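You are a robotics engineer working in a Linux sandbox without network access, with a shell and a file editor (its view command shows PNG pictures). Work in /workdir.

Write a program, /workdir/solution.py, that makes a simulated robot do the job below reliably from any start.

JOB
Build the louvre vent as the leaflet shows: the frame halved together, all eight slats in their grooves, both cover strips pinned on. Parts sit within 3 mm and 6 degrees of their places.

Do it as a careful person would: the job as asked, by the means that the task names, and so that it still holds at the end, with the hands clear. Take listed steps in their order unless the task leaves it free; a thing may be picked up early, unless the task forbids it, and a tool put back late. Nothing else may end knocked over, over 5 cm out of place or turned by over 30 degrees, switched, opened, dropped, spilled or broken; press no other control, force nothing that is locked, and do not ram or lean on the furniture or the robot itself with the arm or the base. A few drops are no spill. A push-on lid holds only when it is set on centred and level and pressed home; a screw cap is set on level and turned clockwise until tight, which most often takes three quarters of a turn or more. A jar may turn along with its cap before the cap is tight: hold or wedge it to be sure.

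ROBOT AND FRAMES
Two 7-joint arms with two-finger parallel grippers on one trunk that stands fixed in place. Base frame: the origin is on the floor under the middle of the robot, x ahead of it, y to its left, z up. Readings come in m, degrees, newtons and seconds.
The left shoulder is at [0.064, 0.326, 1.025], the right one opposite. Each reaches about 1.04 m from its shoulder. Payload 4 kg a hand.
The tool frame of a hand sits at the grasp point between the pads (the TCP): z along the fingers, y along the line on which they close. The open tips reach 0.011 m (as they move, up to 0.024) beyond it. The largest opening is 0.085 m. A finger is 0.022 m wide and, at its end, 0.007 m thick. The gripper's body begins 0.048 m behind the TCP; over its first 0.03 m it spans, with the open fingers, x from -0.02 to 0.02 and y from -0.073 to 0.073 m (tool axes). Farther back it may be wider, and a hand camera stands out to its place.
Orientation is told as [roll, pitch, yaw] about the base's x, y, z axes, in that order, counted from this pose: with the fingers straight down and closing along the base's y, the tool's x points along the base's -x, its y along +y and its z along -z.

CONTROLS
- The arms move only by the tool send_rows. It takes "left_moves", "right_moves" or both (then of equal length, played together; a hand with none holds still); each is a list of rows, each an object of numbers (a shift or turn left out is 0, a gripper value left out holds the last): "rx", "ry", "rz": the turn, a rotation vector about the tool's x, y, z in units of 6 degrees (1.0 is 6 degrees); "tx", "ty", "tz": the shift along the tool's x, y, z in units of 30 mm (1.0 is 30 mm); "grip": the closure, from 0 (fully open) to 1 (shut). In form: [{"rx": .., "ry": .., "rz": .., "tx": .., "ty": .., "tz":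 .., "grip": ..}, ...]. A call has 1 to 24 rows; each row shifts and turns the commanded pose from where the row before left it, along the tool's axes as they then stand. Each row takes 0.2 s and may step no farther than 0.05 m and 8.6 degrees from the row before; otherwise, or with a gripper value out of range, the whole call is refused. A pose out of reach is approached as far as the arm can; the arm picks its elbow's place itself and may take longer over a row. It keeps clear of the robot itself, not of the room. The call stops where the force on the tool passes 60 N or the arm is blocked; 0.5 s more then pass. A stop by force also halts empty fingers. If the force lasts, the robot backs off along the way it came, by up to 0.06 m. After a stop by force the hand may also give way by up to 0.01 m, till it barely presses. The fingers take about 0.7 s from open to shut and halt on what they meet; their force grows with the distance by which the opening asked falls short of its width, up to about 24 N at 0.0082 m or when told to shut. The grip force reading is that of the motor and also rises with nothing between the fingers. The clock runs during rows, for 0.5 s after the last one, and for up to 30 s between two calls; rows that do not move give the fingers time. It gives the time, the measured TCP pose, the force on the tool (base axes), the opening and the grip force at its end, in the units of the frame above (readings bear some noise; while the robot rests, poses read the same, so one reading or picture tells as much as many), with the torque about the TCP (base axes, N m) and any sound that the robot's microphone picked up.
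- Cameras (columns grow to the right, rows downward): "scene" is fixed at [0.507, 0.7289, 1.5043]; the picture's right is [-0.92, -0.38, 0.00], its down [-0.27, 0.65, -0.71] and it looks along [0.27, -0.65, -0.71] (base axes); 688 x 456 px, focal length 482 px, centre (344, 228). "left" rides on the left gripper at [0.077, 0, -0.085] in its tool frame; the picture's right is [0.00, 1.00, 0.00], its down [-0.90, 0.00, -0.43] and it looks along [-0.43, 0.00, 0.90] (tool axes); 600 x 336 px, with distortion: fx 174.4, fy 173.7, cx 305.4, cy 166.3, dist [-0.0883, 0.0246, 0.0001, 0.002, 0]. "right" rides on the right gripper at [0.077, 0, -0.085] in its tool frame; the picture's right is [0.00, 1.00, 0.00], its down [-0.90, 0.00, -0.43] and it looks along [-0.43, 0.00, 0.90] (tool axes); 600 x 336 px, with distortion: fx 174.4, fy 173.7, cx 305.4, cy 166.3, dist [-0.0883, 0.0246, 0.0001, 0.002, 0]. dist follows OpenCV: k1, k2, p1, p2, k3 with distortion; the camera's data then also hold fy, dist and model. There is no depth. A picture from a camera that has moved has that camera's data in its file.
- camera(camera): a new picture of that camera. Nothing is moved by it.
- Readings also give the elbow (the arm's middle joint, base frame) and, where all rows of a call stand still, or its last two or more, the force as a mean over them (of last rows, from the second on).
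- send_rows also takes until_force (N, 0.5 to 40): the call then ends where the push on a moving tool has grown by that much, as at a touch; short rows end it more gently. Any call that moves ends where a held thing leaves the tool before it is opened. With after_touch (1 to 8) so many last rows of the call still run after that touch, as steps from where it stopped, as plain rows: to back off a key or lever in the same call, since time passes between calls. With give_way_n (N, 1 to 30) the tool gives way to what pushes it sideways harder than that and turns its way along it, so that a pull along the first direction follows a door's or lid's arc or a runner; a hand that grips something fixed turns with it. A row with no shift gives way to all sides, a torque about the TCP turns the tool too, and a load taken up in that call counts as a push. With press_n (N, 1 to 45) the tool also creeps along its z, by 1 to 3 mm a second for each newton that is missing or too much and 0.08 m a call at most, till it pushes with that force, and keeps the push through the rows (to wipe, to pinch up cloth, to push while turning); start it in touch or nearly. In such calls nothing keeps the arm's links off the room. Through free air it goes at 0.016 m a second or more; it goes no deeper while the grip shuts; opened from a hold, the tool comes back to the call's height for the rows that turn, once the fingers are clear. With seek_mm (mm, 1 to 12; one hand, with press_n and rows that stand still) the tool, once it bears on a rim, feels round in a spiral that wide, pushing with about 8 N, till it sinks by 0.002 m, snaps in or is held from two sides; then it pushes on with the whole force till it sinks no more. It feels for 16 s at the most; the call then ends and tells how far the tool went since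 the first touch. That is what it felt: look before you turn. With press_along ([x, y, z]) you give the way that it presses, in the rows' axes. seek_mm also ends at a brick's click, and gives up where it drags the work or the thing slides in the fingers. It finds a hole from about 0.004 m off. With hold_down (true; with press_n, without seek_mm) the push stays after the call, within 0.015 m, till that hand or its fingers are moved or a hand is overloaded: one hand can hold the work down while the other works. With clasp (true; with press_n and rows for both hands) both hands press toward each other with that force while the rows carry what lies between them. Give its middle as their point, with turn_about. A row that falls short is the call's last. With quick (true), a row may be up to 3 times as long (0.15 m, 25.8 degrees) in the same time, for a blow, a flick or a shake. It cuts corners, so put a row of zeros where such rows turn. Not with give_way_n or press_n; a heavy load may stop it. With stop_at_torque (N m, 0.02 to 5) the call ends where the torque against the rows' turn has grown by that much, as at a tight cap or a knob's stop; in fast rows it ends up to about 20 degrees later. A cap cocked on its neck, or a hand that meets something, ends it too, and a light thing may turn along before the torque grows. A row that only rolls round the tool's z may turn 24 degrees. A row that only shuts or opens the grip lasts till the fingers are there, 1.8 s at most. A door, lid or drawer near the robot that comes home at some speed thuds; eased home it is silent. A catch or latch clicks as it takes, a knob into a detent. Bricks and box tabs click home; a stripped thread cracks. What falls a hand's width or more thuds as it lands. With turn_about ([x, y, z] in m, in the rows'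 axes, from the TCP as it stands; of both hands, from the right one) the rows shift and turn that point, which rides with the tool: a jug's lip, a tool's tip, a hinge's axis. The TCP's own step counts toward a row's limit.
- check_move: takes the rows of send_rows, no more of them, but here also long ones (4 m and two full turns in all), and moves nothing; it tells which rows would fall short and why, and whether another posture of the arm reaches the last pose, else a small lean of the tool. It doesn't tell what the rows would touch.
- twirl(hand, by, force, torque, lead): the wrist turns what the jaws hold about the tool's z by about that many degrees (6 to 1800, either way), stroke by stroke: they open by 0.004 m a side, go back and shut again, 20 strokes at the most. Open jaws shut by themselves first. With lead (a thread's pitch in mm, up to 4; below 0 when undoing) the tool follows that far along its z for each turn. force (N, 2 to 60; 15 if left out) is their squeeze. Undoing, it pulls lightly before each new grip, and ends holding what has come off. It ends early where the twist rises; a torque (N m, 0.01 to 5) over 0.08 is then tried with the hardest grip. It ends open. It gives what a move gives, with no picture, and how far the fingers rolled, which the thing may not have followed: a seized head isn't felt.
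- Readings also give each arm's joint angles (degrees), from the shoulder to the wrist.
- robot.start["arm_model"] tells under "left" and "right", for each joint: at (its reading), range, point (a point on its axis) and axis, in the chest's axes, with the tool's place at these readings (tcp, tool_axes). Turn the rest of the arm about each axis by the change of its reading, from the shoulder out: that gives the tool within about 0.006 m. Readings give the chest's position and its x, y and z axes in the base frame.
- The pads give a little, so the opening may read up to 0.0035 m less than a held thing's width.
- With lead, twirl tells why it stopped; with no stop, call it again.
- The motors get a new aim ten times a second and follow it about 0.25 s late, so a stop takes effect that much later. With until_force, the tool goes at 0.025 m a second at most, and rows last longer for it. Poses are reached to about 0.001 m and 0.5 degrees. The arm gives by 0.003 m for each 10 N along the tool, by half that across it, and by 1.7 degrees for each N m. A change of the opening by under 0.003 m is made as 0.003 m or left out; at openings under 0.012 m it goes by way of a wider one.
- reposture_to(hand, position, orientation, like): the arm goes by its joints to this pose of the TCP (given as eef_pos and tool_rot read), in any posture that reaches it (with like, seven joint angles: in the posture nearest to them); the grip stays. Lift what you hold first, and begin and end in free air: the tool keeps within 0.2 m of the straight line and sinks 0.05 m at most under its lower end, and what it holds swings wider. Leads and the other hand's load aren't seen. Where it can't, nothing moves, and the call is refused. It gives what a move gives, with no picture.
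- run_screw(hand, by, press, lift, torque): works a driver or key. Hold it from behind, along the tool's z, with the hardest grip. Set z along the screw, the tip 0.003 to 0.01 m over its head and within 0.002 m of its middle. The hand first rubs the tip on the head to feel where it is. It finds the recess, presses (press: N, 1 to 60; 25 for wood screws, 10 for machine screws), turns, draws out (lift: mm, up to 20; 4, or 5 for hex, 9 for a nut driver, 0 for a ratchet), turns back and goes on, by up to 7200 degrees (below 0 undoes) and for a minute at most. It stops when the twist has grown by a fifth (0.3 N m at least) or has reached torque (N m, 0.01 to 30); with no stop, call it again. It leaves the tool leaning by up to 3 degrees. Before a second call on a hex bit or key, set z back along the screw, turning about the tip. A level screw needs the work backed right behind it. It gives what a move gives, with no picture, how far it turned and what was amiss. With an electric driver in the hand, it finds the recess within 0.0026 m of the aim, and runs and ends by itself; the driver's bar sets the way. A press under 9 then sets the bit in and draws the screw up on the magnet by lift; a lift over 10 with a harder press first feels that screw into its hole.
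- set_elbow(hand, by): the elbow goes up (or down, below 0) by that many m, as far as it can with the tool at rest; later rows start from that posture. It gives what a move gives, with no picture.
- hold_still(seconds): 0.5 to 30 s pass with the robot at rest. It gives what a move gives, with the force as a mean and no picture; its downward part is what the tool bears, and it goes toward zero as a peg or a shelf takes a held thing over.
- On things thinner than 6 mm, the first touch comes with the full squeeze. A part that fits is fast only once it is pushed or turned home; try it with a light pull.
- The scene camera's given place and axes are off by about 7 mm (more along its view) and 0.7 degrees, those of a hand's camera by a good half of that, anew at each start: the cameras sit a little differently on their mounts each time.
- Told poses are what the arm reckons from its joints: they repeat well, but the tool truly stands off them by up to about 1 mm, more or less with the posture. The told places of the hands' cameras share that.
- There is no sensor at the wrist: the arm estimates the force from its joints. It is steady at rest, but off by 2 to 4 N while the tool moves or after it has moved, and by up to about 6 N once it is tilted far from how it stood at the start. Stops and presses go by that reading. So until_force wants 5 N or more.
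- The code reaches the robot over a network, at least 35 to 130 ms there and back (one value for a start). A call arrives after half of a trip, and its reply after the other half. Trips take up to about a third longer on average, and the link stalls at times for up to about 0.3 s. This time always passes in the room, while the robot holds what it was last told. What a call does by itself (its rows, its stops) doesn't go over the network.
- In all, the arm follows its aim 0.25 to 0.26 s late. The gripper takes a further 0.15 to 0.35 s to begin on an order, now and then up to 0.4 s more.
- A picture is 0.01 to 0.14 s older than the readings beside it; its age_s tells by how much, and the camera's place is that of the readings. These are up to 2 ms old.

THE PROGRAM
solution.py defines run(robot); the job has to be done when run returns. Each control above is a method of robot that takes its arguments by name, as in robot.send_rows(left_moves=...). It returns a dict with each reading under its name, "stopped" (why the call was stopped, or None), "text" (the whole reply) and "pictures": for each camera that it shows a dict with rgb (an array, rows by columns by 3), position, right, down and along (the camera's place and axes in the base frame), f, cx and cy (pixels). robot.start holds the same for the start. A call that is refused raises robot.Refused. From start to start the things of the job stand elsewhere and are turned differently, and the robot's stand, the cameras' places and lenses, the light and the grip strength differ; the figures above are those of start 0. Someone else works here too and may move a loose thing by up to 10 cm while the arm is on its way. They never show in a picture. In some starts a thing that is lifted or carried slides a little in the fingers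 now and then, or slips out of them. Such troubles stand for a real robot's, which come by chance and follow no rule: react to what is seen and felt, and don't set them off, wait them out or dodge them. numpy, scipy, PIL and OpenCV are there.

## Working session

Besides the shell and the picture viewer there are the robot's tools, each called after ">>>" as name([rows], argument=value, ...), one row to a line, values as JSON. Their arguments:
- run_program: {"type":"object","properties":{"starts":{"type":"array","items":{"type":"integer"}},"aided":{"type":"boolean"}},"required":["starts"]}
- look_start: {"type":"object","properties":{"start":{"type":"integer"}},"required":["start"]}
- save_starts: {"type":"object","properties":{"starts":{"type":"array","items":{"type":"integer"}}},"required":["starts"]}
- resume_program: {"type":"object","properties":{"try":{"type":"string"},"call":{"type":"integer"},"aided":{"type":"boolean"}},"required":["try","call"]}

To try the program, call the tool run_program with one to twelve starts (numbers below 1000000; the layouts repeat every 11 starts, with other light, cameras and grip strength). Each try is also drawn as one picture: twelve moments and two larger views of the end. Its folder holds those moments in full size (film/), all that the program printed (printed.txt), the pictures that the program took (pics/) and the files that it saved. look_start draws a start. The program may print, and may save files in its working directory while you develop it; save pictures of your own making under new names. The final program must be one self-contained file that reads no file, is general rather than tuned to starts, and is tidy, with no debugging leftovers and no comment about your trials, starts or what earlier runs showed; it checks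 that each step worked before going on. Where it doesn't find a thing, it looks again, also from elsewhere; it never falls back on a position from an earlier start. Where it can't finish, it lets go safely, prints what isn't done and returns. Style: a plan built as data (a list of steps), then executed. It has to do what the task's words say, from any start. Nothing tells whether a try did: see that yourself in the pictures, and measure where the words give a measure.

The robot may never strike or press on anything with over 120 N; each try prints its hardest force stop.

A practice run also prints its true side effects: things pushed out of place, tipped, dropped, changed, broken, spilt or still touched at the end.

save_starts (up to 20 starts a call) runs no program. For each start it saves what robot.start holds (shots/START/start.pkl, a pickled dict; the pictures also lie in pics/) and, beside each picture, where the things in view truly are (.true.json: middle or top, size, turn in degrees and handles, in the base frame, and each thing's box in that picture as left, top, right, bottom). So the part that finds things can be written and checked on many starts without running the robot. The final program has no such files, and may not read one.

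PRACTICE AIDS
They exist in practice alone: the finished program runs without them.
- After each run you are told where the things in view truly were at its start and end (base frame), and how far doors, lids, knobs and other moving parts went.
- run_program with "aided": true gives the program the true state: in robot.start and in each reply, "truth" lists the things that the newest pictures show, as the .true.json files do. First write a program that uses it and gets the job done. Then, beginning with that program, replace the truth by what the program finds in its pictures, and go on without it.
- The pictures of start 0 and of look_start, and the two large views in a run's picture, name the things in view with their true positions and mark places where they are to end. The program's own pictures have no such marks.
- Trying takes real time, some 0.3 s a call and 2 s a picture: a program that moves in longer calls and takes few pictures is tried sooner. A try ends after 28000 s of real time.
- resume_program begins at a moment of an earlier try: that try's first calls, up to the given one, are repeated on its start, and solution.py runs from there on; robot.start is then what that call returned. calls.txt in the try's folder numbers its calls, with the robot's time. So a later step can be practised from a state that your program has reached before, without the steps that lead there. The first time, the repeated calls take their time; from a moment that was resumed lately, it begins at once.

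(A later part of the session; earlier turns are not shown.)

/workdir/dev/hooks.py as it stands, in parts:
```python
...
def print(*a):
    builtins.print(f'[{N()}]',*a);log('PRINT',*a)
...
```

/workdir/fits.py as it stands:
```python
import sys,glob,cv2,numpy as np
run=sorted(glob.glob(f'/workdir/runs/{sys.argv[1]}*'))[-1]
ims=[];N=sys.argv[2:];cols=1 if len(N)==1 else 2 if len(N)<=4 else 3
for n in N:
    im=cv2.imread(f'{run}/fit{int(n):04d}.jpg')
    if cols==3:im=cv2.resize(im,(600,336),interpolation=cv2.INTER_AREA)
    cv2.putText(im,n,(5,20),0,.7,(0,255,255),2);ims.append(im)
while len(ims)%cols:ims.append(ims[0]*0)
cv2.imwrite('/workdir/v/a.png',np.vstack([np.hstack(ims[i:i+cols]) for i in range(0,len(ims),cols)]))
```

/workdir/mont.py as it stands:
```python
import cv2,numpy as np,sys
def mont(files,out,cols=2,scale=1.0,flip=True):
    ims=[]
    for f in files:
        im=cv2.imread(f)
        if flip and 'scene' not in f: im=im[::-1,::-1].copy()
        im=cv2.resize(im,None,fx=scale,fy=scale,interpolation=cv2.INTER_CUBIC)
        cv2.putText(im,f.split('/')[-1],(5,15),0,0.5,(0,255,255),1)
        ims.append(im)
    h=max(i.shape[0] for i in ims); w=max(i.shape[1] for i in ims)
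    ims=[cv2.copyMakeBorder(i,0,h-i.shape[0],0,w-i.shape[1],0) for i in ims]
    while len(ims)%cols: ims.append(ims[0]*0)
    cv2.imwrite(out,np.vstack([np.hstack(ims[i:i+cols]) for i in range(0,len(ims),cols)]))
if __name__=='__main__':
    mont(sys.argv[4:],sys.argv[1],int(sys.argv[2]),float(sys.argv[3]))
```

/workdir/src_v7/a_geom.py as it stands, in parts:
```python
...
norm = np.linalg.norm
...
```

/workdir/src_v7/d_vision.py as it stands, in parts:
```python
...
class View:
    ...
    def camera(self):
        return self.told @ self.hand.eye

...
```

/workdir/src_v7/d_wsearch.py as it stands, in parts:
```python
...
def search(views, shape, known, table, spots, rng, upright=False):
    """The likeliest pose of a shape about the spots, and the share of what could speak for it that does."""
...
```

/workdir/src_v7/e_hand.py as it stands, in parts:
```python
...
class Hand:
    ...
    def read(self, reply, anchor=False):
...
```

```bash
cd /workdir && W=150 ./lg 049_start71 268 405 fits | grep -v "begin\|NOTE" | awk -F'[][]' '$2==268||$2==273||$2==275||$2==280||$2==285||$2==321||$2==357||$2>=381'; python fits.py 049_start71 268 273 285 357 393 405
```

```text
[268] fit right 1 warp [ 0.01  0.   -0.22  0.    0.06  0.  ] ((6, 4, 2.5, 2),)
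[268]        far side  [ 0.4   0.11  0.    0.   -0.   -0.05] [[0, 0], [0, 0]] missed TRUE [-0.1  0.7 -0.2]
[268]        near side  [ 0.4   0.25 -0.    0.   -0.   -0.05] [[4, 4], [0, 0]] missed TRUE [ 0.  -0.1 -0.2]
[268]        end 1  [ 0.52  0.18  0.    0.   -0.   -0.05] [[48, 48], [5, 5]]  TRUE [-0.   0.2 -0.2]
[268]        end 2  [ 0.28  0.18  0.    0.   -0.   -0.05] [[0, 0], [0, 0]] missed TRUE [-0.2 -0.3 -0.2]
[268]        cover strip 1  [ 0.56  0.25  0.    0.   -0.    0.08] [[70, 87], [6, 6]]  TRUE [ 0.2  0.5 -0.2]
[268]        cover strip 2 HELD [ 0.43 -0.72 -1.53 -5.46  0.08 -1.09] [[27, 56], [1, 6]] missed TRUE [  1.  -96.7  -8.5] BIG at [0.614, -0.078, 0.801]
[273] fit right 1 warp [ 0.   -0.    0.01  0.    0.01 -0.  ] ((6, 4, 2.5, 2),)
[273]        far side  [ 0.1   0.23  0.   -0.   -0.    0.04] [[0, 0], [0, 0]] missed TRUE [-0.2  0.5 -0.2]
[273]        near side  [ 0.09  0.13 -0.   -0.   -0.    0.04] [[4, 4], [0, 0]] missed TRUE [-0.1 -0.2 -0.2]
[273]        end 1  [ 0.01  0.17  0.    0.   -0.    0.04] [[48, 48], [5, 5]]  TRUE [-0.   0.1 -0.2]
[273]        end 2  [ 0.19  0.18  0.   -0.   -0.    0.04] [[0, 0], [0, 0]] missed TRUE [-0.4 -0.5 -0.2]
[273]        cover strip 1  [ 0.39  0.19  0.   -0.   -0.   -0.01] [[73, 85], [9, 11]]  TRUE [-0.2  0.3 -0.2]
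[273]        cover strip 2  [-0.23  2.73 -0.   -0.   -0.    1.4 ] [[56, 93], [3, 11]] missed TRUE [  -0.5 -100.3   -0.2] BIG at [0.616, -0.078, 0.79] 
[273] fit right 1 warp [-0.    0.    0.04 -0.    0.01 -0.  ] ((14, 10, 6, 4, 2.5, 2),)
[273]        far side  [ 0.2   0.27  0.   -0.   -0.    0.07] [[0, 0], [0, 0]] missed TRUE [-0.3  0.5 -0.2]
[273]        near side  [ 0.19  0.09 -0.    0.   -0.    0.07] [[4, 4], [4, 4]] missed TRUE [-0.2 -0.1 -0.2]
[273]        end 1  [ 0.03  0.19  0.   -0.    0.    0.06] [[48, 48], [5, 5]]  TRUE [-0.   0.  -0.2]
[273]        end 2  [ 0.36  0.18  0.   -0.   -0.    0.07] [[0, 0], [0, 0]] missed TRUE [-0.6 -0.5 -0.2]
[273]        cover strip 1  [ 0.42  0.22  0.   -0.   -0.   -0.  ] [[73, 85], [9, 11]]  TRUE [-0.2  0.3 -0.2]
[273]        cover strip 2  [  0.11 -10.33  -0.    -0.    -0.     1.36] [[54, 89], [7, 11]]  TRUE [ -0.4 -87.2  -0.2] BIG at [0.616, -0.078, 0.79] yaw
[273] PRINT cover strip 2: the holes of the cover strip 2 are not over those of the frame
[275] fit right 1 warp [-0.   -0.01  0.03 -0.01 -0.    0.  ] ((6, 4, 2.5, 2),)
[275]        cover strip 2  [-0.13  0.32 -0.   -0.   -0.   -0.18] [[65, 96], [5, 11]]  TRUE [ -0.  -87.5  -0.2] BIG at [0.616, -0.078, 0.79] yaw 79.0 
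[280] fit right 1 warp [ 0.01  0.01 -0.13  0.01  0.05  0.  ] ((6, 4, 2.5, 2),)
[280]        far side  [ 0.39 -0.27  0.    0.   -0.   -0.06] [[0, 0], [0, 0]] missed TRUE [-0.7  0.7 -0.2]
[280]        near side  [ 0.39 -0.11 -0.    0.   -0.   -0.06] [[0, 0], [0, 0]] missed TRUE [-0.6 -0.  -0.2]
[280]        end 1  [ 0.54 -0.19  0.    0.   -0.   -0.06] [[48, 48], [5, 5]]  TRUE [-0.6  0.2 -0.2]
[280]        end 2  [ 0.24 -0.19 -0.    0.   -0.   -0.06] [[0, 0], [0, 0]] missed TRUE [-0.9 -0.3 -0.2]
[280]        cover strip 1  [ 0.15 -0.23  0.    0.   -0.   -0.01] [[70, 87], [6, 6]]  TRUE [-0.4  0.5 -0.2]
[280]        cover strip 2 HELD [ 0.46 -2.03 -1.47 -2.91  0.1  -0.29] [[23, 53], [1, 6]] missed TRUE [ -0.7 -85.5  -3.4] BIG at [0.617, -0.068, 0.802]
[285] fit right 1 warp [-0.   -0.01  0.04  0.02  0.02 -0.  ] ((6, 4, 2.5, 2),)
[285]        far side  [-0.03  0.73  0.    0.   -0.    0.03] [[0, 0], [0, 0]] missed TRUE [-0.7  0.  -0.2]
[285]        near side  [-0.03  0.65 -0.    0.   -0.    0.03] [[0, 0], [0, 0]] missed TRUE [-0.5 -0.7 -0.2]
[285]        end 1  [-0.1   0.69  0.    0.   -0.    0.03] [[50, 50], [5, 5]]  TRUE [-0.5 -0.5 -0.2]
[285]        end 2  [ 0.05  0.69 -0.    0.   -0.    0.03] [[0, 0], [0, 0]] missed TRUE [-0.9 -1.  -0.2]
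[285]        cover strip 1  [ 0.17  0.68  0.   -0.   -0.   -0.02] [[75, 86], [10, 11]]  TRUE [-0.5 -0.2 -0.2]
[285]        cover strip 2  [ 0.05  5.03 -0.    0.   -0.   -0.02] [[58, 95], [3, 11]] missed TRUE [ -0.6 -90.9  -0.2] BIG at [0.617, -0.067, 0.79] yaw
[285] fit right 1 warp [-0.    0.    0.13  0.    0.02 -0.  ] ((14, 10, 6, 4, 2.5, 2),)
[285]        far side  [ 0.03  0.91  0.   -0.   -0.    0.06] [[0, 0], [0, 0]] missed TRUE [-0.7 -0.2 -0.2]
[285]        near side  [ 0.03  0.75 -0.   -0.   -0.    0.06] [[0, 0], [0, 0]] missed TRUE [-0.6 -0.8 -0.2]
[285]        end 1  [-0.11  0.84  0.    0.   -0.    0.06] [[50, 50], [5, 5]]  TRUE [-0.5 -0.6 -0.2]
[285]        end 2  [ 0.17  0.83 -0.   -0.   -0.    0.06] [[0, 0], [0, 0]] missed TRUE [-1.  -1.1 -0.2]
[285]        cover strip 1  [ 0.26  0.84  0.   -0.   -0.   -0.03] [[75, 86], [10, 11]]  TRUE [-0.6 -0.4 -0.2]
[285]        cover strip 2  [-0.03 -7.48 -0.   -0.   -0.    0.1 ] [[61, 90], [6, 11]]  TRUE [ -0.7 -78.4  -0.2] BIG at [0.617, -0.067, 0.79] yaw 78.0 
[285] PRINT cover strip 2: the holes of the cover strip 2 are not over those of the frame
[321] fit right 1 warp [-0.01 -0.01  0.06 -0.    0.03  0.  ] ((6, 4, 2.5, 2),)
[321]        far side  [-0.27  0.26  0.   -0.   -0.   -0.05] [[0, 0], [0, 0]] missed TRUE [-0.6  0.1 -0.2]
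[321]        near side  [-0.27  0.38 -0.   -0.   -0.   -0.05] [[0, 0], [0, 0]] missed TRUE [-0.5 -0.5 -0.2]
[321]        end 1  [-0.16  0.32 -0.    0.   -0.   -0.05] [[48, 48], [5, 5]]  TRUE [-0.4 -0.3 -0.2]
[321]        end 2  [-0.38  0.32 -0.   -0.   -0.   -0.05] [[0, 0], [0, 0]] missed TRUE [-0.8 -0.8 -0.2]
[321]        cover strip 1  [-0.36  0.28  0.   -0.   -0.   -0.09] [[76, 87], [10, 11]]  TRUE [-0.3 -0.1 -0.2]
[321]        cover strip 2  [ 0.27 -0.53 -0.   -0.   -0.   -0.44] [[67, 95], [3, 11]] missed TRUE [  0.1 -59.7  -0.2] BIG at [0.623, -0.042, 0.79] yaw
[321] fit right 1 warp [-0.   -0.    0.09 -0.    0.04  0.  ] ((14, 10, 6, 4, 2.5, 2),)
[321]        far side  [-0.26  0.29  0.   -0.   -0.   -0.04] [[0, 0], [0, 0]] missed TRUE [-0.6  0.1 -0.2]
[321]        near side  [-0.26  0.41 -0.    0.   -0.   -0.04] [[0, 0], [5, 5]] missed TRUE [-0.5 -0.6 -0.2]
[321]        end 1  [-0.16  0.35 -0.    0.   -0.   -0.04] [[48, 48], [5, 5]]  TRUE [-0.4 -0.4 -0.2]
[321]        end 2  [-0.36  0.35 -0.   -0.   -0.   -0.04] [[0, 0], [0, 0]] missed TRUE [-0.9 -0.9 -0.2]
[321]        cover strip 1  [-0.37  0.3   0.   -0.   -0.   -0.08] [[76, 87], [10, 11]]  TRUE [-0.3 -0.1 -0.2]
[321]        cover strip 2  [ 0.18 -8.41 -0.   -0.   -0.   -0.36] [[68, 92], [8, 11]]  TRUE [  0.1 -51.8  -0.2] BIG at [0.623, -0.042, 0.79] yaw 77.0 
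[321] PRINT cover strip 2: the holes of the cover strip 2 are not over those of the frame
[357] fit right 1 warp [-0.   -0.01  0.    0.03  0.05 -0.  ] ((6, 4, 2.5, 2),)
[357]        far side  [-0.17  0.63  0.    0.   -0.    0.15] [[0, 0], [0, 0]] missed TRUE [-0.1  0.1 -0.2]
[357]        near side  [-0.17  0.22 -0.    0.   -0.    0.15] [[0, 0], [0, 0]] missed TRUE [-0.  -0.4 -0.2]
[357]        end 1  [-0.53  0.43  0.    0.   -0.    0.15] [[50, 50], [5, 5]]  TRUE [ 0.2 -0.3 -0.2]
[357]        end 2  [ 0.19  0.42 -0.    0.   -0.    0.15] [[0, 0], [0, 0]] missed TRUE [-0.5 -0.8 -0.2]
[357]        cover strip 1  [ 0.14  0.42  0.    0.   -0.    0.03] [[71, 85], [9, 11]]  TRUE [-0.1 -0.2 -0.2]
[357]        cover strip 2  [-0.06 -3.17 -0.    0.   -0.    0.08] [[78, 92], [3, 11]] missed TRUE [ -0.  -27.8  -0.2] BIG at [0.629, -0.013, 0.79] yaw
[357] fit right 1 warp [-0.   -0.    0.03  0.02  0.05 -0.  ] ((14, 10, 6, 4, 2.5, 2),)
[357]        far side  [-0.18  0.7   0.    0.   -0.    0.16] [[0, 0], [0, 0]] missed TRUE [-0.1  0.1 -0.2]
[357]        near side  [-0.18  0.25 -0.    0.   -0.    0.16] [[0, 0], [0, 0]] missed TRUE [-0.  -0.4 -0.2]
[357]        end 1  [-0.57  0.48  0.    0.   -0.    0.16] [[50, 50], [5, 5]]  TRUE [ 0.2 -0.3 -0.2]
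[357]        end 2  [ 0.21  0.48 -0.    0.   -0.    0.16] [[0, 0], [0, 0]] missed TRUE [-0.5 -0.8 -0.2]
[357]        cover strip 1  [ 0.13  0.48  0.    0.   -0.    0.02] [[71, 85], [9, 11]]  TRUE [-0.1 -0.3 -0.2]
[357]        cover strip 2  [-0.07 -8.42 -0.   -0.   -0.    0.08] [[76, 90], [6, 11]]  TRUE [ -0.  -22.6  -0.2] BIG at [0.629, -0.013, 0.79] yaw 78.0 
[357] PRINT cover strip 2: the holes of the cover strip 2 are not over those of the frame
[383] fit right 1 warp [-0.02  0.01  0.07 -0.01 -0.   -0.  ] ((6, 4, 2.5, 2),)
[383]        cover strip 2  [-0.93 -0.49 -0.   -0.   -0.    0.14] [[92, 96], [11, 11]]  TRUE [-0.4  0.2 -0.2]
[388] fit right 1 warp [-0.    0.02 -0.14 -0.    0.03  0.  ] ((6, 4, 2.5, 2),)
[388]        far side  [-0.06 -0.44  0.   -0.   -0.    0.19] [[0, 0], [0, 0]] missed TRUE [-5.8  0.8 -0.2] BIG at [0.792, -0.016, 0.762] yaw -102.0 ti
[388]        near side  [-0.06 -0.97 -0.   -0.   -0.    0.19] [[0, 0], [0, 0]] missed TRUE [-5.8  0.  -0.2] BIG at [0.635, 0.017, 0.762] yaw -102.0 ti
[388]        end 1  [-0.53 -0.71  0.    0.   -0.    0.19] [[45, 46], [5, 10]]  TRUE [-5.5 -0.  -0.1] BIG at [0.743, 0.137, 0.762] yaw -102.0 tilt 0
[388]        end 2  [ 0.4  -0.71  0.   -0.   -0.    0.19] [[0, 0], [0, 0]] missed TRUE [-5.7  0.1 -0.2] BIG at [0.684, -0.137, 0.762] yaw -102.0 tilt 
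[388]        cover strip 1  [ 0.15 -0.28  0.    0.   -0.    0.23] [[69, 86], [6, 6]]  TRUE [-0.5  0.1 -0.2]
[388]        cover strip 2 HELD [-0.12 -2.84  1.96 -0.22  0.   -0.02] [[41, 46], [3, 3]]  TRUE [ 0.4  2.9 -3.1] BIG at [0.641, 0.017, 0.8] yaw 78.0 ti
[393] fit right 1 warp [-0.05  0.01 -0.25 -0.    0.01  0.  ] ((6, 4, 2.5, 2),)
[393]        far side  [-3.08  0.21 -0.   -0.   -0.    0.17] [[0, 0], [0, 0]] missed TRUE [-2.7  0.6 -0.2] BIG at [0.792, -0.016, 0.762] yaw -102.0 ti
[393]        near side  [-3.1  -0.26 -0.    0.   -0.    0.18] [[38, 44], [0, 0]]  TRUE [-2.7  0.3 -0.2] BIG at [0.635, 0.017, 0.762] yaw -102.0 tilt 0
[393]        end 1  [-3.52 -0.03 -0.    0.    0.    0.16] [[48, 48], [5, 10]]  TRUE [-2.   0.  -0.1]
[393]        end 2  [-2.67 -0.02 -0.   -0.   -0.    0.17] [[0, 0], [0, 0]] missed TRUE [-3.   0.1 -0.2] BIG at [0.684, -0.137, 0.762] yaw -102.0 tilt 
[393]        cover strip 1  [-0.31  0.05  0.   -0.   -0.    0.03] [[73, 85], [9, 11]]  TRUE [-0.2 -0.  -0.2]
[393]        cover strip 2  [ 0.56 -0.36 -0.   -0.   -0.   -0.01] [[90, 95], [11, 11]]  TRUE [-0.2  0.4 -0.2]
[393] PRINT cover strip 2: the holes of the cover strip 2 are not over those of the frame
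[395] fit right 1 warp [-0.   -0.01  0.06 -0.04 -0.    0.  ] ((6, 4, 2.5, 2),)
[395]        cover strip 2  [-0.18  0.22 -0.   -0.   -0.   -0.11] [[93, 96], [11, 11]]  TRUE [-0.1  0.2 -0.2]
[400] fit right 1 warp [-0.03  0.02 -0.43 -0.01  0.04  0.  ] ((6, 4, 2.5, 2),)
[400]        far side  [-1.83 -0.79  0.    0.   -0.   -0.22] [[0, 0], [0, 0]] missed TRUE [-0.9  1.4 -0.2]
[400]        near side  [-1.82 -0.18 -0.    0.   -0.   -0.22] [[0, 0], [0, 0]] missed TRUE [-0.9  0.5 -0.2]
[400]        end 1  [-1.3  -0.49  0.    0.    0.   -0.22] [[48, 48], [5, 5]]  TRUE [-0.7  0.5 -0.1]
[400]        end 2  [-2.36 -0.49 -0.    0.   -0.   -0.22] [[0, 0], [0, 0]] missed TRUE [-0.7  0.6 -0.2]
[400]        cover strip 1  [-0.45 -0.74  0.   -0.   -0.   -0.01] [[67, 85], [6, 6]]  TRUE [ 0.3  0.7 -0.2]
[400]        cover strip 2 HELD [ 0.11  1.47  0.26 -0.92  0.02 -0.17] [[43, 44], [3, 3]]  TRUE [-0.7 -1.1  0.6]
[405] fit right 1 warp [-0.   -0.01  0.03 -0.01  0.02 -0.  ] ((6, 4, 2.5, 2),)
[405]        far side  [-0.13  0.38  0.   -0.   -0.    0.02] [[0, 0], [0, 0]] missed TRUE [-0.8  1.1 -0.2]
[405]        near side  [-0.13  0.31 -0.   -0.   -0.    0.02] [[0, 0], [0, 0]] missed TRUE [-0.7  0.1 -0.2]
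[405]        end 1  [-0.18  0.35 -0.    0.   -0.    0.02] [[48, 48], [5, 5]]  TRUE [-0.5  0.2 -0.1]
[405]        end 2  [-0.07  0.35  0.   -0.   -0.    0.02] [[0, 0], [0, 0]] missed TRUE [-0.6  0.3 -0.2]
[405]        cover strip 1  [ 0.15  0.4   0.   -0.   -0.    0.01] [[74, 87], [10, 11]]  TRUE [ 0.1  0.3 -0.2]
[405]        cover strip 2  [ 0.14 -0.68 -0.   -0.   -0.   -0.53] [[95, 95], [11, 11]]  TRUE [-0.2  1.2 -0.2]
[405] ==== cover strip 2
[405] PRINT The louvre vent is built.
```

View /workdir/v/a.png

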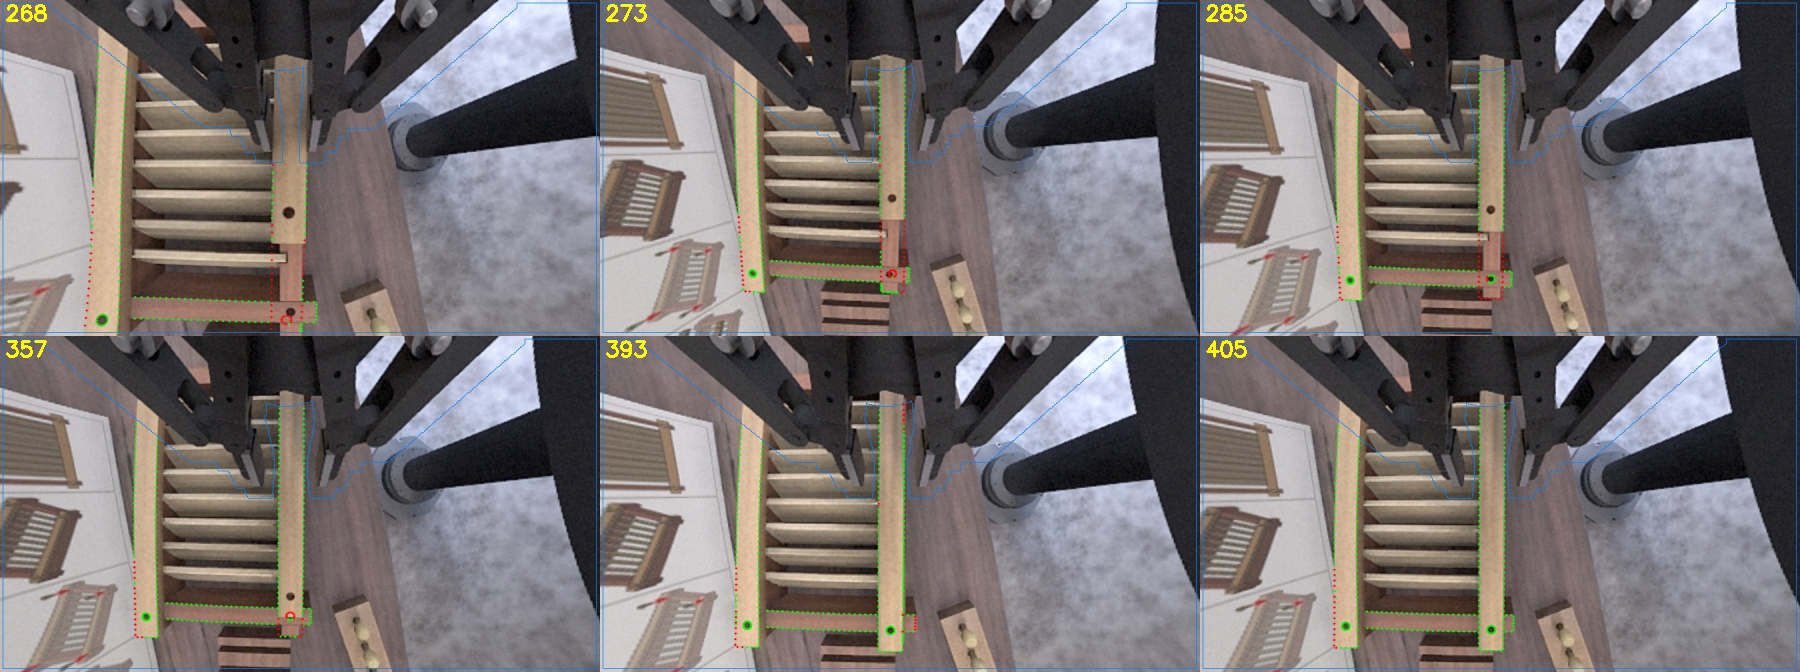

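```bash
cd /workdir && python - <<'E'
import glob,re,collections,numpy as np
R=[]
for f in sorted(glob.glob('runs/04[0-4]_*/dev.txt')+glob.glob('runs/03[2-9]_*/dev.txt')):
    L=open(f).read().split('\n');cur=None
    for i,l in enumerate(L):
        m=re.search(r'---- begin (.*)',l)
        if m:cur=m[1]
        if cur and 'strip' in cur and re.search(r'==== cover strip|PRINT cover strip \d: the holes',l):
            for k in range(i-1,i-9,-1):
                m=re.match(r'\[(\d+)\] +'+cur+r' +\[.*?\] \[\[(\d+), (\d+)\], \[(\d+), (\d+)\]\](.*)',L[k])
                if m:
                    a,b,c,d=map(int,m.groups()[1:5]);R.append((c/max(d,1),a/b,a,b,c,d,f.split('/')[1],m[1],'holes' in l,m[6][:40]));break
R.sort();print(len(R),sum(r[8] for r in R))
for r in R[:10]:print('%.2f %.2f'%r[:2],*r[2:])
print();R.sort(key=lambda r:r[1])
for r in R[:6]:print('%.2f %.2f'%r[:2],*r[2:])
print()
for r in R:
    if r[8]:print('%.2f %.2f'%r[:2],*r[2:])
E
ls runs/043_start68/pics/*.png | sed 's/.*\///' | tr '\n' ' '; echo;  grep camera runs/043_start68/calls.txt | awk '{print $1}' | tr '\n' ' '
```

```text
58 9
0.82 0.99 97 98 9 11 042_start59 257 False   TRUE [-0.6  0.5  0. ]
0.91 0.98 93 95 10 11 033_start26 274 False   TRUE [-0.2  0.6  0.3]
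0.91 0.99 99 100 10 11 041_start48 446 False   TRUE [-0.3  0.1  0.2]
1.00 0.94 94 100 11 11 041_start48 533 False   TRUE [ 0.4 -0.1  0.2]
1.00 0.94 97 103 11 11 042_start53 288 False   TRUE [-0.3  0.9  0.5]
1.00 0.95 92 97 11 11 035_start40 428 False   TRUE [0.4 1.9 0.3]
1.00 0.95 93 98 11 11 042_start59 269 False   TRUE [0.2 0.5 0. ]
1.00 0.95 94 99 11 11 033_start28 330 False   TRUE [0.5 0.1 0.1]
1.00 0.95 94 99 11 11 034_start36 373 False   TRUE [0.2 0.6 0.4]
1.00 0.95 97 102 11 11 034_start34 415 False   TRUE [0.2 0.8 0.3]

1.00 0.94 94 100 11 11 041_start48 533 False   TRUE [ 0.4 -0.1  0.2]
1.00 0.94 97 103 11 11 042_start53 288 False   TRUE [-0.3  0.9  0.5]
1.00 0.95 92 97 11 11 035_start40 428 False   TRUE [0.4 1.9 0.3]
1.00 0.95 93 98 11 11 042_start59 269 False   TRUE [0.2 0.5 0. ]
1.00 0.95 94 99 11 11 033_start28 330 False   TRUE [0.5 0.1 0.1]
1.00 0.95 94 99 11 11 034_start36 373 False   TRUE [0.2 0.6 0.4]

1.00 0.96 90 94 11 11 034_start33 819 True   TRUE [-0.4  0.7  0.2]
1.00 0.96 90 94 11 11 034_start33 831 True   TRUE [0.5 0.4 0.2]
1.00 0.96 94 98 11 11 035_start40 338 True   TRUE [-0.   0.4  0.3]
1.00 0.96 94 98 11 11 042_start57 349 True   TRUE [ 0.3 -0.3 -0.4]
1.00 0.97 92 95 11 11 042_start60 324 True   TRUE [ 0.3 -0.2  0.2]
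1.00 0.97 92 95 11 11 044_start71 272 True   TRUE [ 0.2  1.2 -0.2]
1.00 0.97 94 97 11 11 035_start40 416 True   TRUE [0.4 1.2 0.3]
1.00 0.97 98 101 11 11 042_start56 286 True   TRUE [0.8 1.3 0.3]
1.00 0.99 92 93 11 11 042_start54 244 True   TRUE [-0.1 -0.1  0.2]
000_left.png 000_right.png 000_scene.png 005_right.png 008_right.png 010_right.png 013_right.png 015_right.png 019_left.png 022_left.png 024_left.png 027_left.png 041_right.png 048_right.png 054_right.png 056_right.png 064_right.png 069_right.png 072_right.png 074_right.png 077_right.png 083_right.png 087_right.png 102_right.png 104_right.png 106_right.png 113_right.png 118_right.png 120_right.png 123_right.png 125_right.png 131_right.png 135_right.png 149_right.png 151_right.png 157_right.png 159_right.png 163_left.png 168_left.png 176_left.png 178_left.png 184_left.png 192_left.png 194_left.png 199_left.png 207_left.png 209_left.png 215_left.png 223_left.png 225_left.png 230_left.png 243_right.png 245_right.png 249_left.png 254_left.png 268_right.png 270_right.png 273_left.png 279_left.png 297_right.png 299_right.png 304_right.png 306_right.png 310_left.png 315_left.png 322_left.png 325_left.png 330_left.png 337_left.png 340_left.png 345_left.png 352_left.png 355_left.png 360_left.png 367_left.png 371_right.png 373_right.png 375_right.png 377_right.png 379_right.png 384_right.png 389_right.png 392_right.png 397_right.png 402_right.png 404_right.png 409_right.png 414_right.png 418_left.png 424_left.png 447_left.png 454_left.png 500_left.png 506_left.png 531_left.png 537_left.png 563_right.png 565_right.png 
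4 6 8 10 12 15 17 19 21 32 38 43 45 51 56 58 60 62 67 71 83 85 87 93 98 100 102 104 109 113 125 127 132 134 137 142 149 151 156 163 165 170 177 179 184 191 193 198 210 212 215 220 233 235 238 243 260 262 267 269 272 277 284 286 291 298 300 305 312 314 319 326 329 331 333 335 337 342 347 349 354 359 361 366 371 374 380 403 409 454 460 484 490 515 517 
```

```bash
cd /workdir && d=runs/043_start68/pics; python mont.py v/a.png 3 1 $d/209_left.png $d/215_left.png $d/223_left.png $d/225_left.png $d/230_left.png $d/243_right.png $d/249_left.png $d/254_left.png $d/270_right.png $d/279_left.png $d/315_left.png $d/322_left.png; sed -n 198,210p runs/043_start68/calls.txt;  sed -n 220,233p runs/043_start68/calls.txt; sed -n 243,260p runs/043_start68/calls.txt; sed -n 277,284p runs/043_start68/calls.txt; W=170 ./lg 044_start68 180 260 | cut -c1-170
```

```text
198 324.3 s camera
199 325.1 s send_rows
200 327.3 s send_rows
201 328.7 s send_rows
202 328.8 s check_move
203 331.4 s send_rows
204 332.2 s send_rows
205 333.0 s send_rows
206 334.1 s send_rows
207 335.5 s send_rows
208 338.1 s send_rows
209 340.7 s send_rows
210 340.8 s camera
220 355.8 s camera
221 356.6 s send_rows
222 358.8 s send_rows
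223 360.2 s send_rows
224 360.3 s check_move
225 362.9 s send_rows
226 363.7 s send_rows
227 364.4 s send_rows
228 365.2 s send_rows
229 366.4 s send_rows
230 367.6 s send_rows
231 370.2 s send_rows
232 372.9 s send_rows
233 373.0 s camera
243 389.2 s camera
244 390.1 s send_rows
245 392.2 s send_rows
246 393.6 s send_rows
247 393.7 s check_move
248 396.4 s send_rows
249 397.2 s send_rows
250 398.0 s send_rows
251 398.8 s send_rows
252 399.5 s send_rows
253 400.3 s send_rows
254 401.1 s send_rows
255 401.9 s send_rows
256 403.3 s send_rows
257 404.4 s send_rows
258 407.0 s send_rows
259 409.6 s send_rows
260 409.7 s camera
277 435.7 s camera
278 436.6 s send_rows
279 438.8 s send_rows
280 441.5 s send_rows
281 442.7 s send_rows
282 443.9 s send_rows
283 448.2 s send_rows
284 448.3 s camera
[184]        slat 4  [ 0.38  0.17 -0.9  -0.5  -0.05 -0.16] [[46, 46], [0, 0]]  TRUE [-0.3 -1.   1.2]
[184] ---- begin slat 5
[186]        slat 5  [-0.3   0.25  0.   -0.   -0.    0.26] [[33, 37], [6, 6]]  TRUE [0.4 0.2 0.6]
[191]        slat 5 HELD [ 0.    0.08  2.73 -0.    0.   -0.  ] [[1, 2], [3, 3]] missed TRUE [-0.9  0.6 -4.8] BIG at [0.663, -0.041, 0.81] yaw -102.0 tilt 35
[191] NOTE_GRIP 2.7
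[191] PRINT slat 5: the slat 5 has slid in the fingers
[192] CAN_FOLLOW True
[192] CHOOSE_ROUTE [array([701., 138., 784.])]
[195] FEEL 57.2
[198] ---- begin slat 5
[203] SIDE_ERRORS [ 0.7  -0.26]
[206]        slat 5  [-0.06 -0.09 -0.   -0.    0.   -0.29] [[35, 39], [4, 6]]  TRUE [ 0.4 -0.   0.1]
[211]        slat 5 HELD [ 0.    0.11 -0.03 -0.    0.   -0.  ] [[3, 4], [3, 3]] missed TRUE [0.7 0.  0.2]
[211] NOTE_GRIP 0.1
[218]        slat 5  [ 0.35  0.34 -0.98 -0.51 -0.26 -0.1 ] [[46, 46], [0, 0]]  TRUE [-0.4 -0.7  1. ]
[218] ---- begin slat 6
[220]        slat 6  [-0.15  0.06  0.   -0.   -0.    0.02] [[34, 39], [6, 6]]  TRUE [ 0.6 -0.1  0.6]
[225]        slat 6 HELD [ 0.    0.14  3.05 -0.    0.   -0.  ] [[2, 2], [3, 3]] missed TRUE [ 0.3  0.  -6. ] BIG at [0.658, -0.069, 0.808] yaw -102.0 tilt 35
[225] NOTE_GRIP 3.1
[225] PRINT slat 6: the slat 6 has slid in the fingers
[226] CAN_FOLLOW True
[226] CHOOSE_ROUTE [array([701., 139., 784.])]
[229] FEEL 57.2
[232] ---- begin slat 6
[237] SIDE_ERRORS [ 0.55 -0.07]
[240]        slat 6  [ 0.02  0.21 -0.   -0.    0.   -0.01] [[32, 40], [3, 6]]  TRUE [0.4 0.1 0.1]
[245]        slat 6 HELD [ 0.    0.2  -0.43 -0.    0.   -0.  ] [[2, 4], [3, 3]] missed TRUE [1.3 0.7 0.9]
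[245] NOTE_GRIP 0.5
[252]        slat 6  [ 0.74  0.38 -0.97 -0.44 -0.19 -0.2 ] [[46, 46], [0, 0]]  TRUE [ 0.4 -1.   1.2]
[252] ---- begin slat 7
[254]        slat 7  [-0.1   0.17  0.   -0.   -0.    0.15] [[33, 33], [6, 6]]  TRUE [0.1 0.  0.6]
[259]        slat 7 HELD [ 0.    0.2  -0.19 -0.    0.   -0.  ] [[3, 4], [3, 3]] missed TRUE [0.1 0.2 1. ]
[259] NOTE_GRIP 0.3
```

View /workdir/v/a.png

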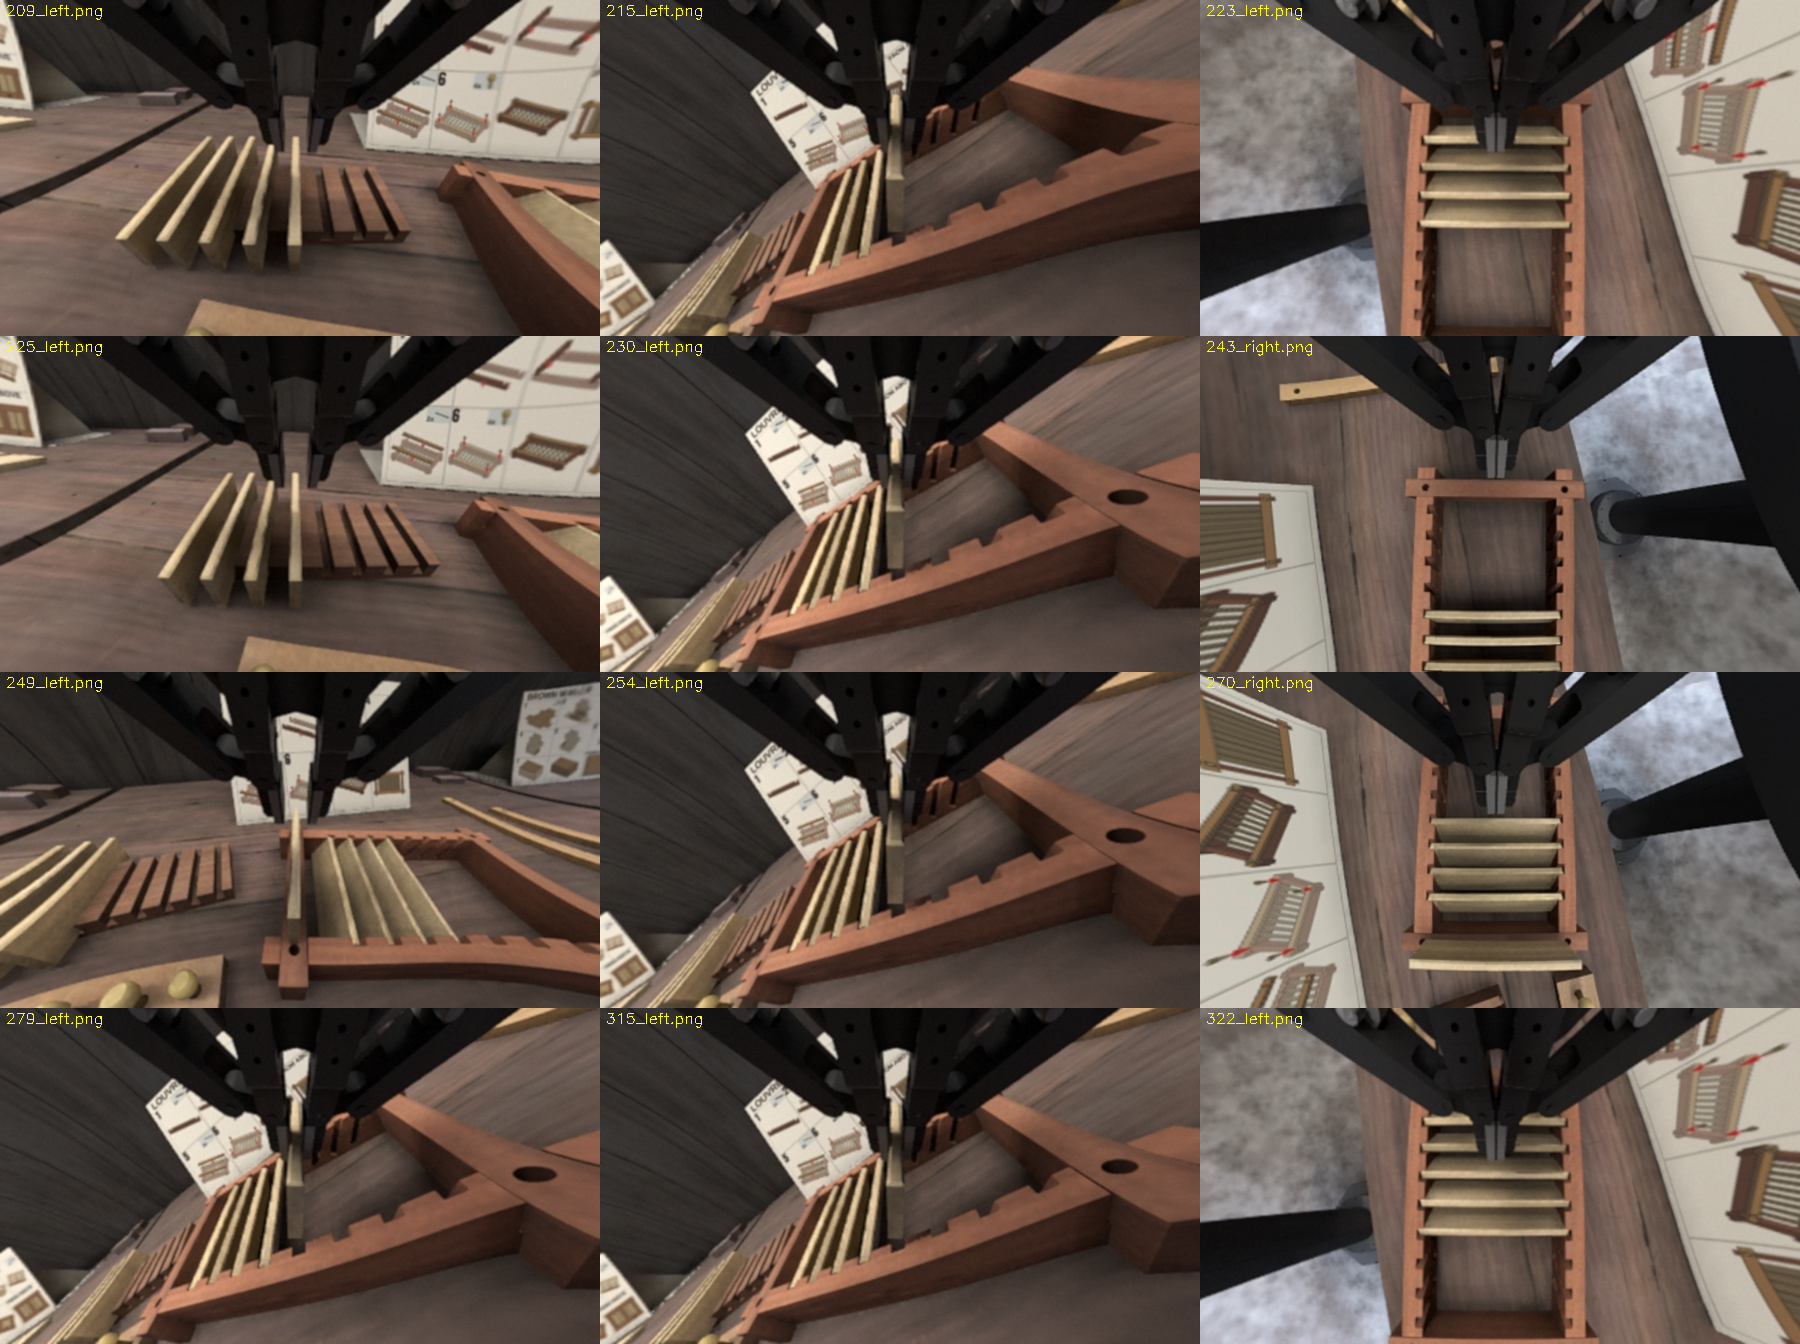

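```bash
cd /workdir && cat > solution.py <<'E'
import numpy as np
def run(robot):
    r = robot.start
    print({k: r[k] for k in r if k in ('left_eef_pos', 'left_tool_rot', 'left_contact_force')})
    T = robot.camera(camera='left').get('truth') + robot.camera(camera='scene').get('truth')
    far, near = (np.array(next(t['centre'] for t in T if n in t['name'])) * 1000 for n in ('far vent', 'near vent'))
    x = (far - near) / np.linalg.norm(far - near)
    A = np.array([x, np.cross((0, 0, 1), x), (0, 0, 1)])
    for t in T:
        c = A @ (np.array(t['centre']) * 1000 - (far + near) / 2)
        if 'slat' in t['name'] and c[2] > 15:
            print(c.round(1), t['yaw'], t.get('tilt'))
E
```

```text
(no output)
```

>>> resume_program(try="043_start68", call=222, aided=true)

```text
start 68: the program ran to its end; ended at 359 s after 2 calls; force stops 0; side effects: vent slat4 is still touched; picture: runs/050_start68/film.png
truly, at the start (base frame, m): far vent side middle [0.824, -0.016, 0.762], turned -79.0 degrees; near vent side middle [0.568, 0.028, 0.762], turned -92.0 degrees; vent end middle [0.801, -0.229, 0.762], turned -92.0 degrees; cover strip middle [0.77, -0.337, 0.746], turned -3.0 degrees; vent end middle [0.687, -0.284, 0.762], turned -93.0 degrees; cover strip middle [0.694, -0.419, 0.746], turned -1.0 degrees; louvre slat middle [0.726, 0.438, 0.769], turned -81.0 degrees; louvre slat middle [0.73, 0.409, 0.769], turned -81.0 degrees; louvre slat middle [0.735, 0.38, 0.769], turned -81.0 degrees; louvre slat middle [0.739, 0.352, 0.769], turned -81.0 degrees; louvre slat middle [0.743, 0.323, 0.769], turned -81.0 degrees; louvre slat middle [0.748, 0.294, 0.769], turned -81.0 degrees; louvre slat middle [0.752, 0.266, 0.769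], turned -81.0 degrees; louvre slat middle [0.757, 0.237, 0.769], turned -81.0 degrees; headed pin middle [0.613, 0.348, 0.769], turned -89.0 degrees; headed pin middle [0.613, 0.31, 0.769], turned -89.0 degrees
truly, at the end (base frame, m): far vent side middle [0.752, -0.013, 0.762], turned -101.0 degrees; near vent side middle [0.595, 0.017, 0.762], turned -101.0 degrees; vent end middle [0.701, 0.139, 0.762], turned -101.0 degrees; cover strip middle [0.77, -0.337, 0.746], turned -3.0 degrees; vent end middle [0.646, -0.135, 0.762], turned -101.0 degrees; cover strip middle [0.694, -0.419, 0.746], turned -1.0 degrees; louvre slat middle [0.726, 0.438, 0.769], turned -81.0 degrees; louvre slat middle [0.73, 0.409, 0.769], turned -81.0 degrees; louvre slat middle [0.735, 0.38, 0.769], turned -81.0 degrees; louvre slat middle [0.666, -0.035, 0.797], turned -101.0 degrees; louvre slat middle [0.677, 0.016, 0.764], turned -101.0 degrees; louvre slat middle [0.682, 0.044, 0.764], turned -101.0 degrees; louvre slat middle [0.687, 0.073, 0.764], turned -101.0 degrees; louvre slat middle [0.694, 0.101, 0.764], turned -101.0 degrees; headed pin middle [0.613, 0.348, 0.769], turned -89.0 degrees; headed pin middle [0.613, 0.31, 0.769], turned -89.0 degrees
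{'left_eef_pos': [0.6322, -0.0477, 0.8238], 'left_tool_rot': [38.3, -22.4, -27.8], 'left_contact_force': [1.0, -0.4, 4.9]}
[ -0.4 -37.8  35. ] -101.0 35
[ -0.4 -37.8  35. ] -101.0 35
```

>>> resume_program(try="043_start68", call=279, aided=true)

```text
start 68: the program ran to its end; ended at 436 s after 2 calls; force stops 0; side effects: vent slat4 is still touched; picture: runs/051_start68/film.png
truly, at the start (base frame, m): far vent side middle [0.824, -0.016, 0.762], turned -79.0 degrees; near vent side middle [0.568, 0.028, 0.762], turned -92.0 degrees; vent end middle [0.801, -0.229, 0.762], turned -92.0 degrees; cover strip middle [0.77, -0.337, 0.746], turned -3.0 degrees; vent end middle [0.687, -0.284, 0.762], turned -93.0 degrees; cover strip middle [0.694, -0.419, 0.746], turned -1.0 degrees; louvre slat middle [0.726, 0.438, 0.769], turned -81.0 degrees; louvre slat middle [0.73, 0.409, 0.769], turned -81.0 degrees; louvre slat middle [0.735, 0.38, 0.769], turned -81.0 degrees; louvre slat middle [0.739, 0.352, 0.769], turned -81.0 degrees; louvre slat middle [0.743, 0.323, 0.769], turned -81.0 degrees; louvre slat middle [0.748, 0.294, 0.769], turned -81.0 degrees; louvre slat middle [0.752, 0.266, 0.769], turned -81.0 degrees; louvre slat middle [0.757, 0.237, 0.769], turned -81.0 degrees; headed pin middle [0.613, 0.348, 0.769], turned -89.0 degrees; headed pin middle [0.613, 0.31, 0.769], turned -89.0 degrees
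truly, at the end (base frame, m): far vent side middle [0.752, -0.012, 0.762], turned -101.0 degrees; near vent side middle [0.596, 0.019, 0.762], turned -101.0 degrees; vent end middle [0.702, 0.141, 0.762], turned -101.0 degrees; cover strip middle [0.77, -0.337, 0.746], turned -3.0 degrees; vent end middle [0.646, -0.134, 0.762], turned -101.0 degrees; cover strip middle [0.694, -0.419, 0.746], turned -1.0 degrees; louvre slat middle [0.726, 0.438, 0.769], turned -81.0 degrees; louvre slat middle [0.73, 0.409, 0.769], turned -81.0 degrees; louvre slat middle [0.735, 0.38, 0.769], turned -81.0 degrees; louvre slat middle [0.665, -0.033, 0.797], turned -102.0 degrees; louvre slat middle [0.677, 0.017, 0.764], turned -101.0 degrees; louvre slat middle [0.683, 0.046, 0.764], turned -101.0 degrees; louvre slat middle [0.687, 0.075, 0.764], turned -101.0 degrees; louvre slat middle [0.694, 0.103, 0.764], turned -101.0 degrees; headed pin middle [0.613, 0.348, 0.769], turned -89.0 degrees; headed pin middle [0.613, 0.31, 0.769], turned -89.0 degrees
{'left_eef_pos': [0.6309, -0.0457, 0.8238], 'left_tool_rot': [38.4, -22.6, -28.4], 'left_contact_force': [-0.5, -0.6, 5.7]}
[ -1.7 -37.6  35. ] -102.0 36
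[ -1.7 -37.6  35. ] -102.0 36
```

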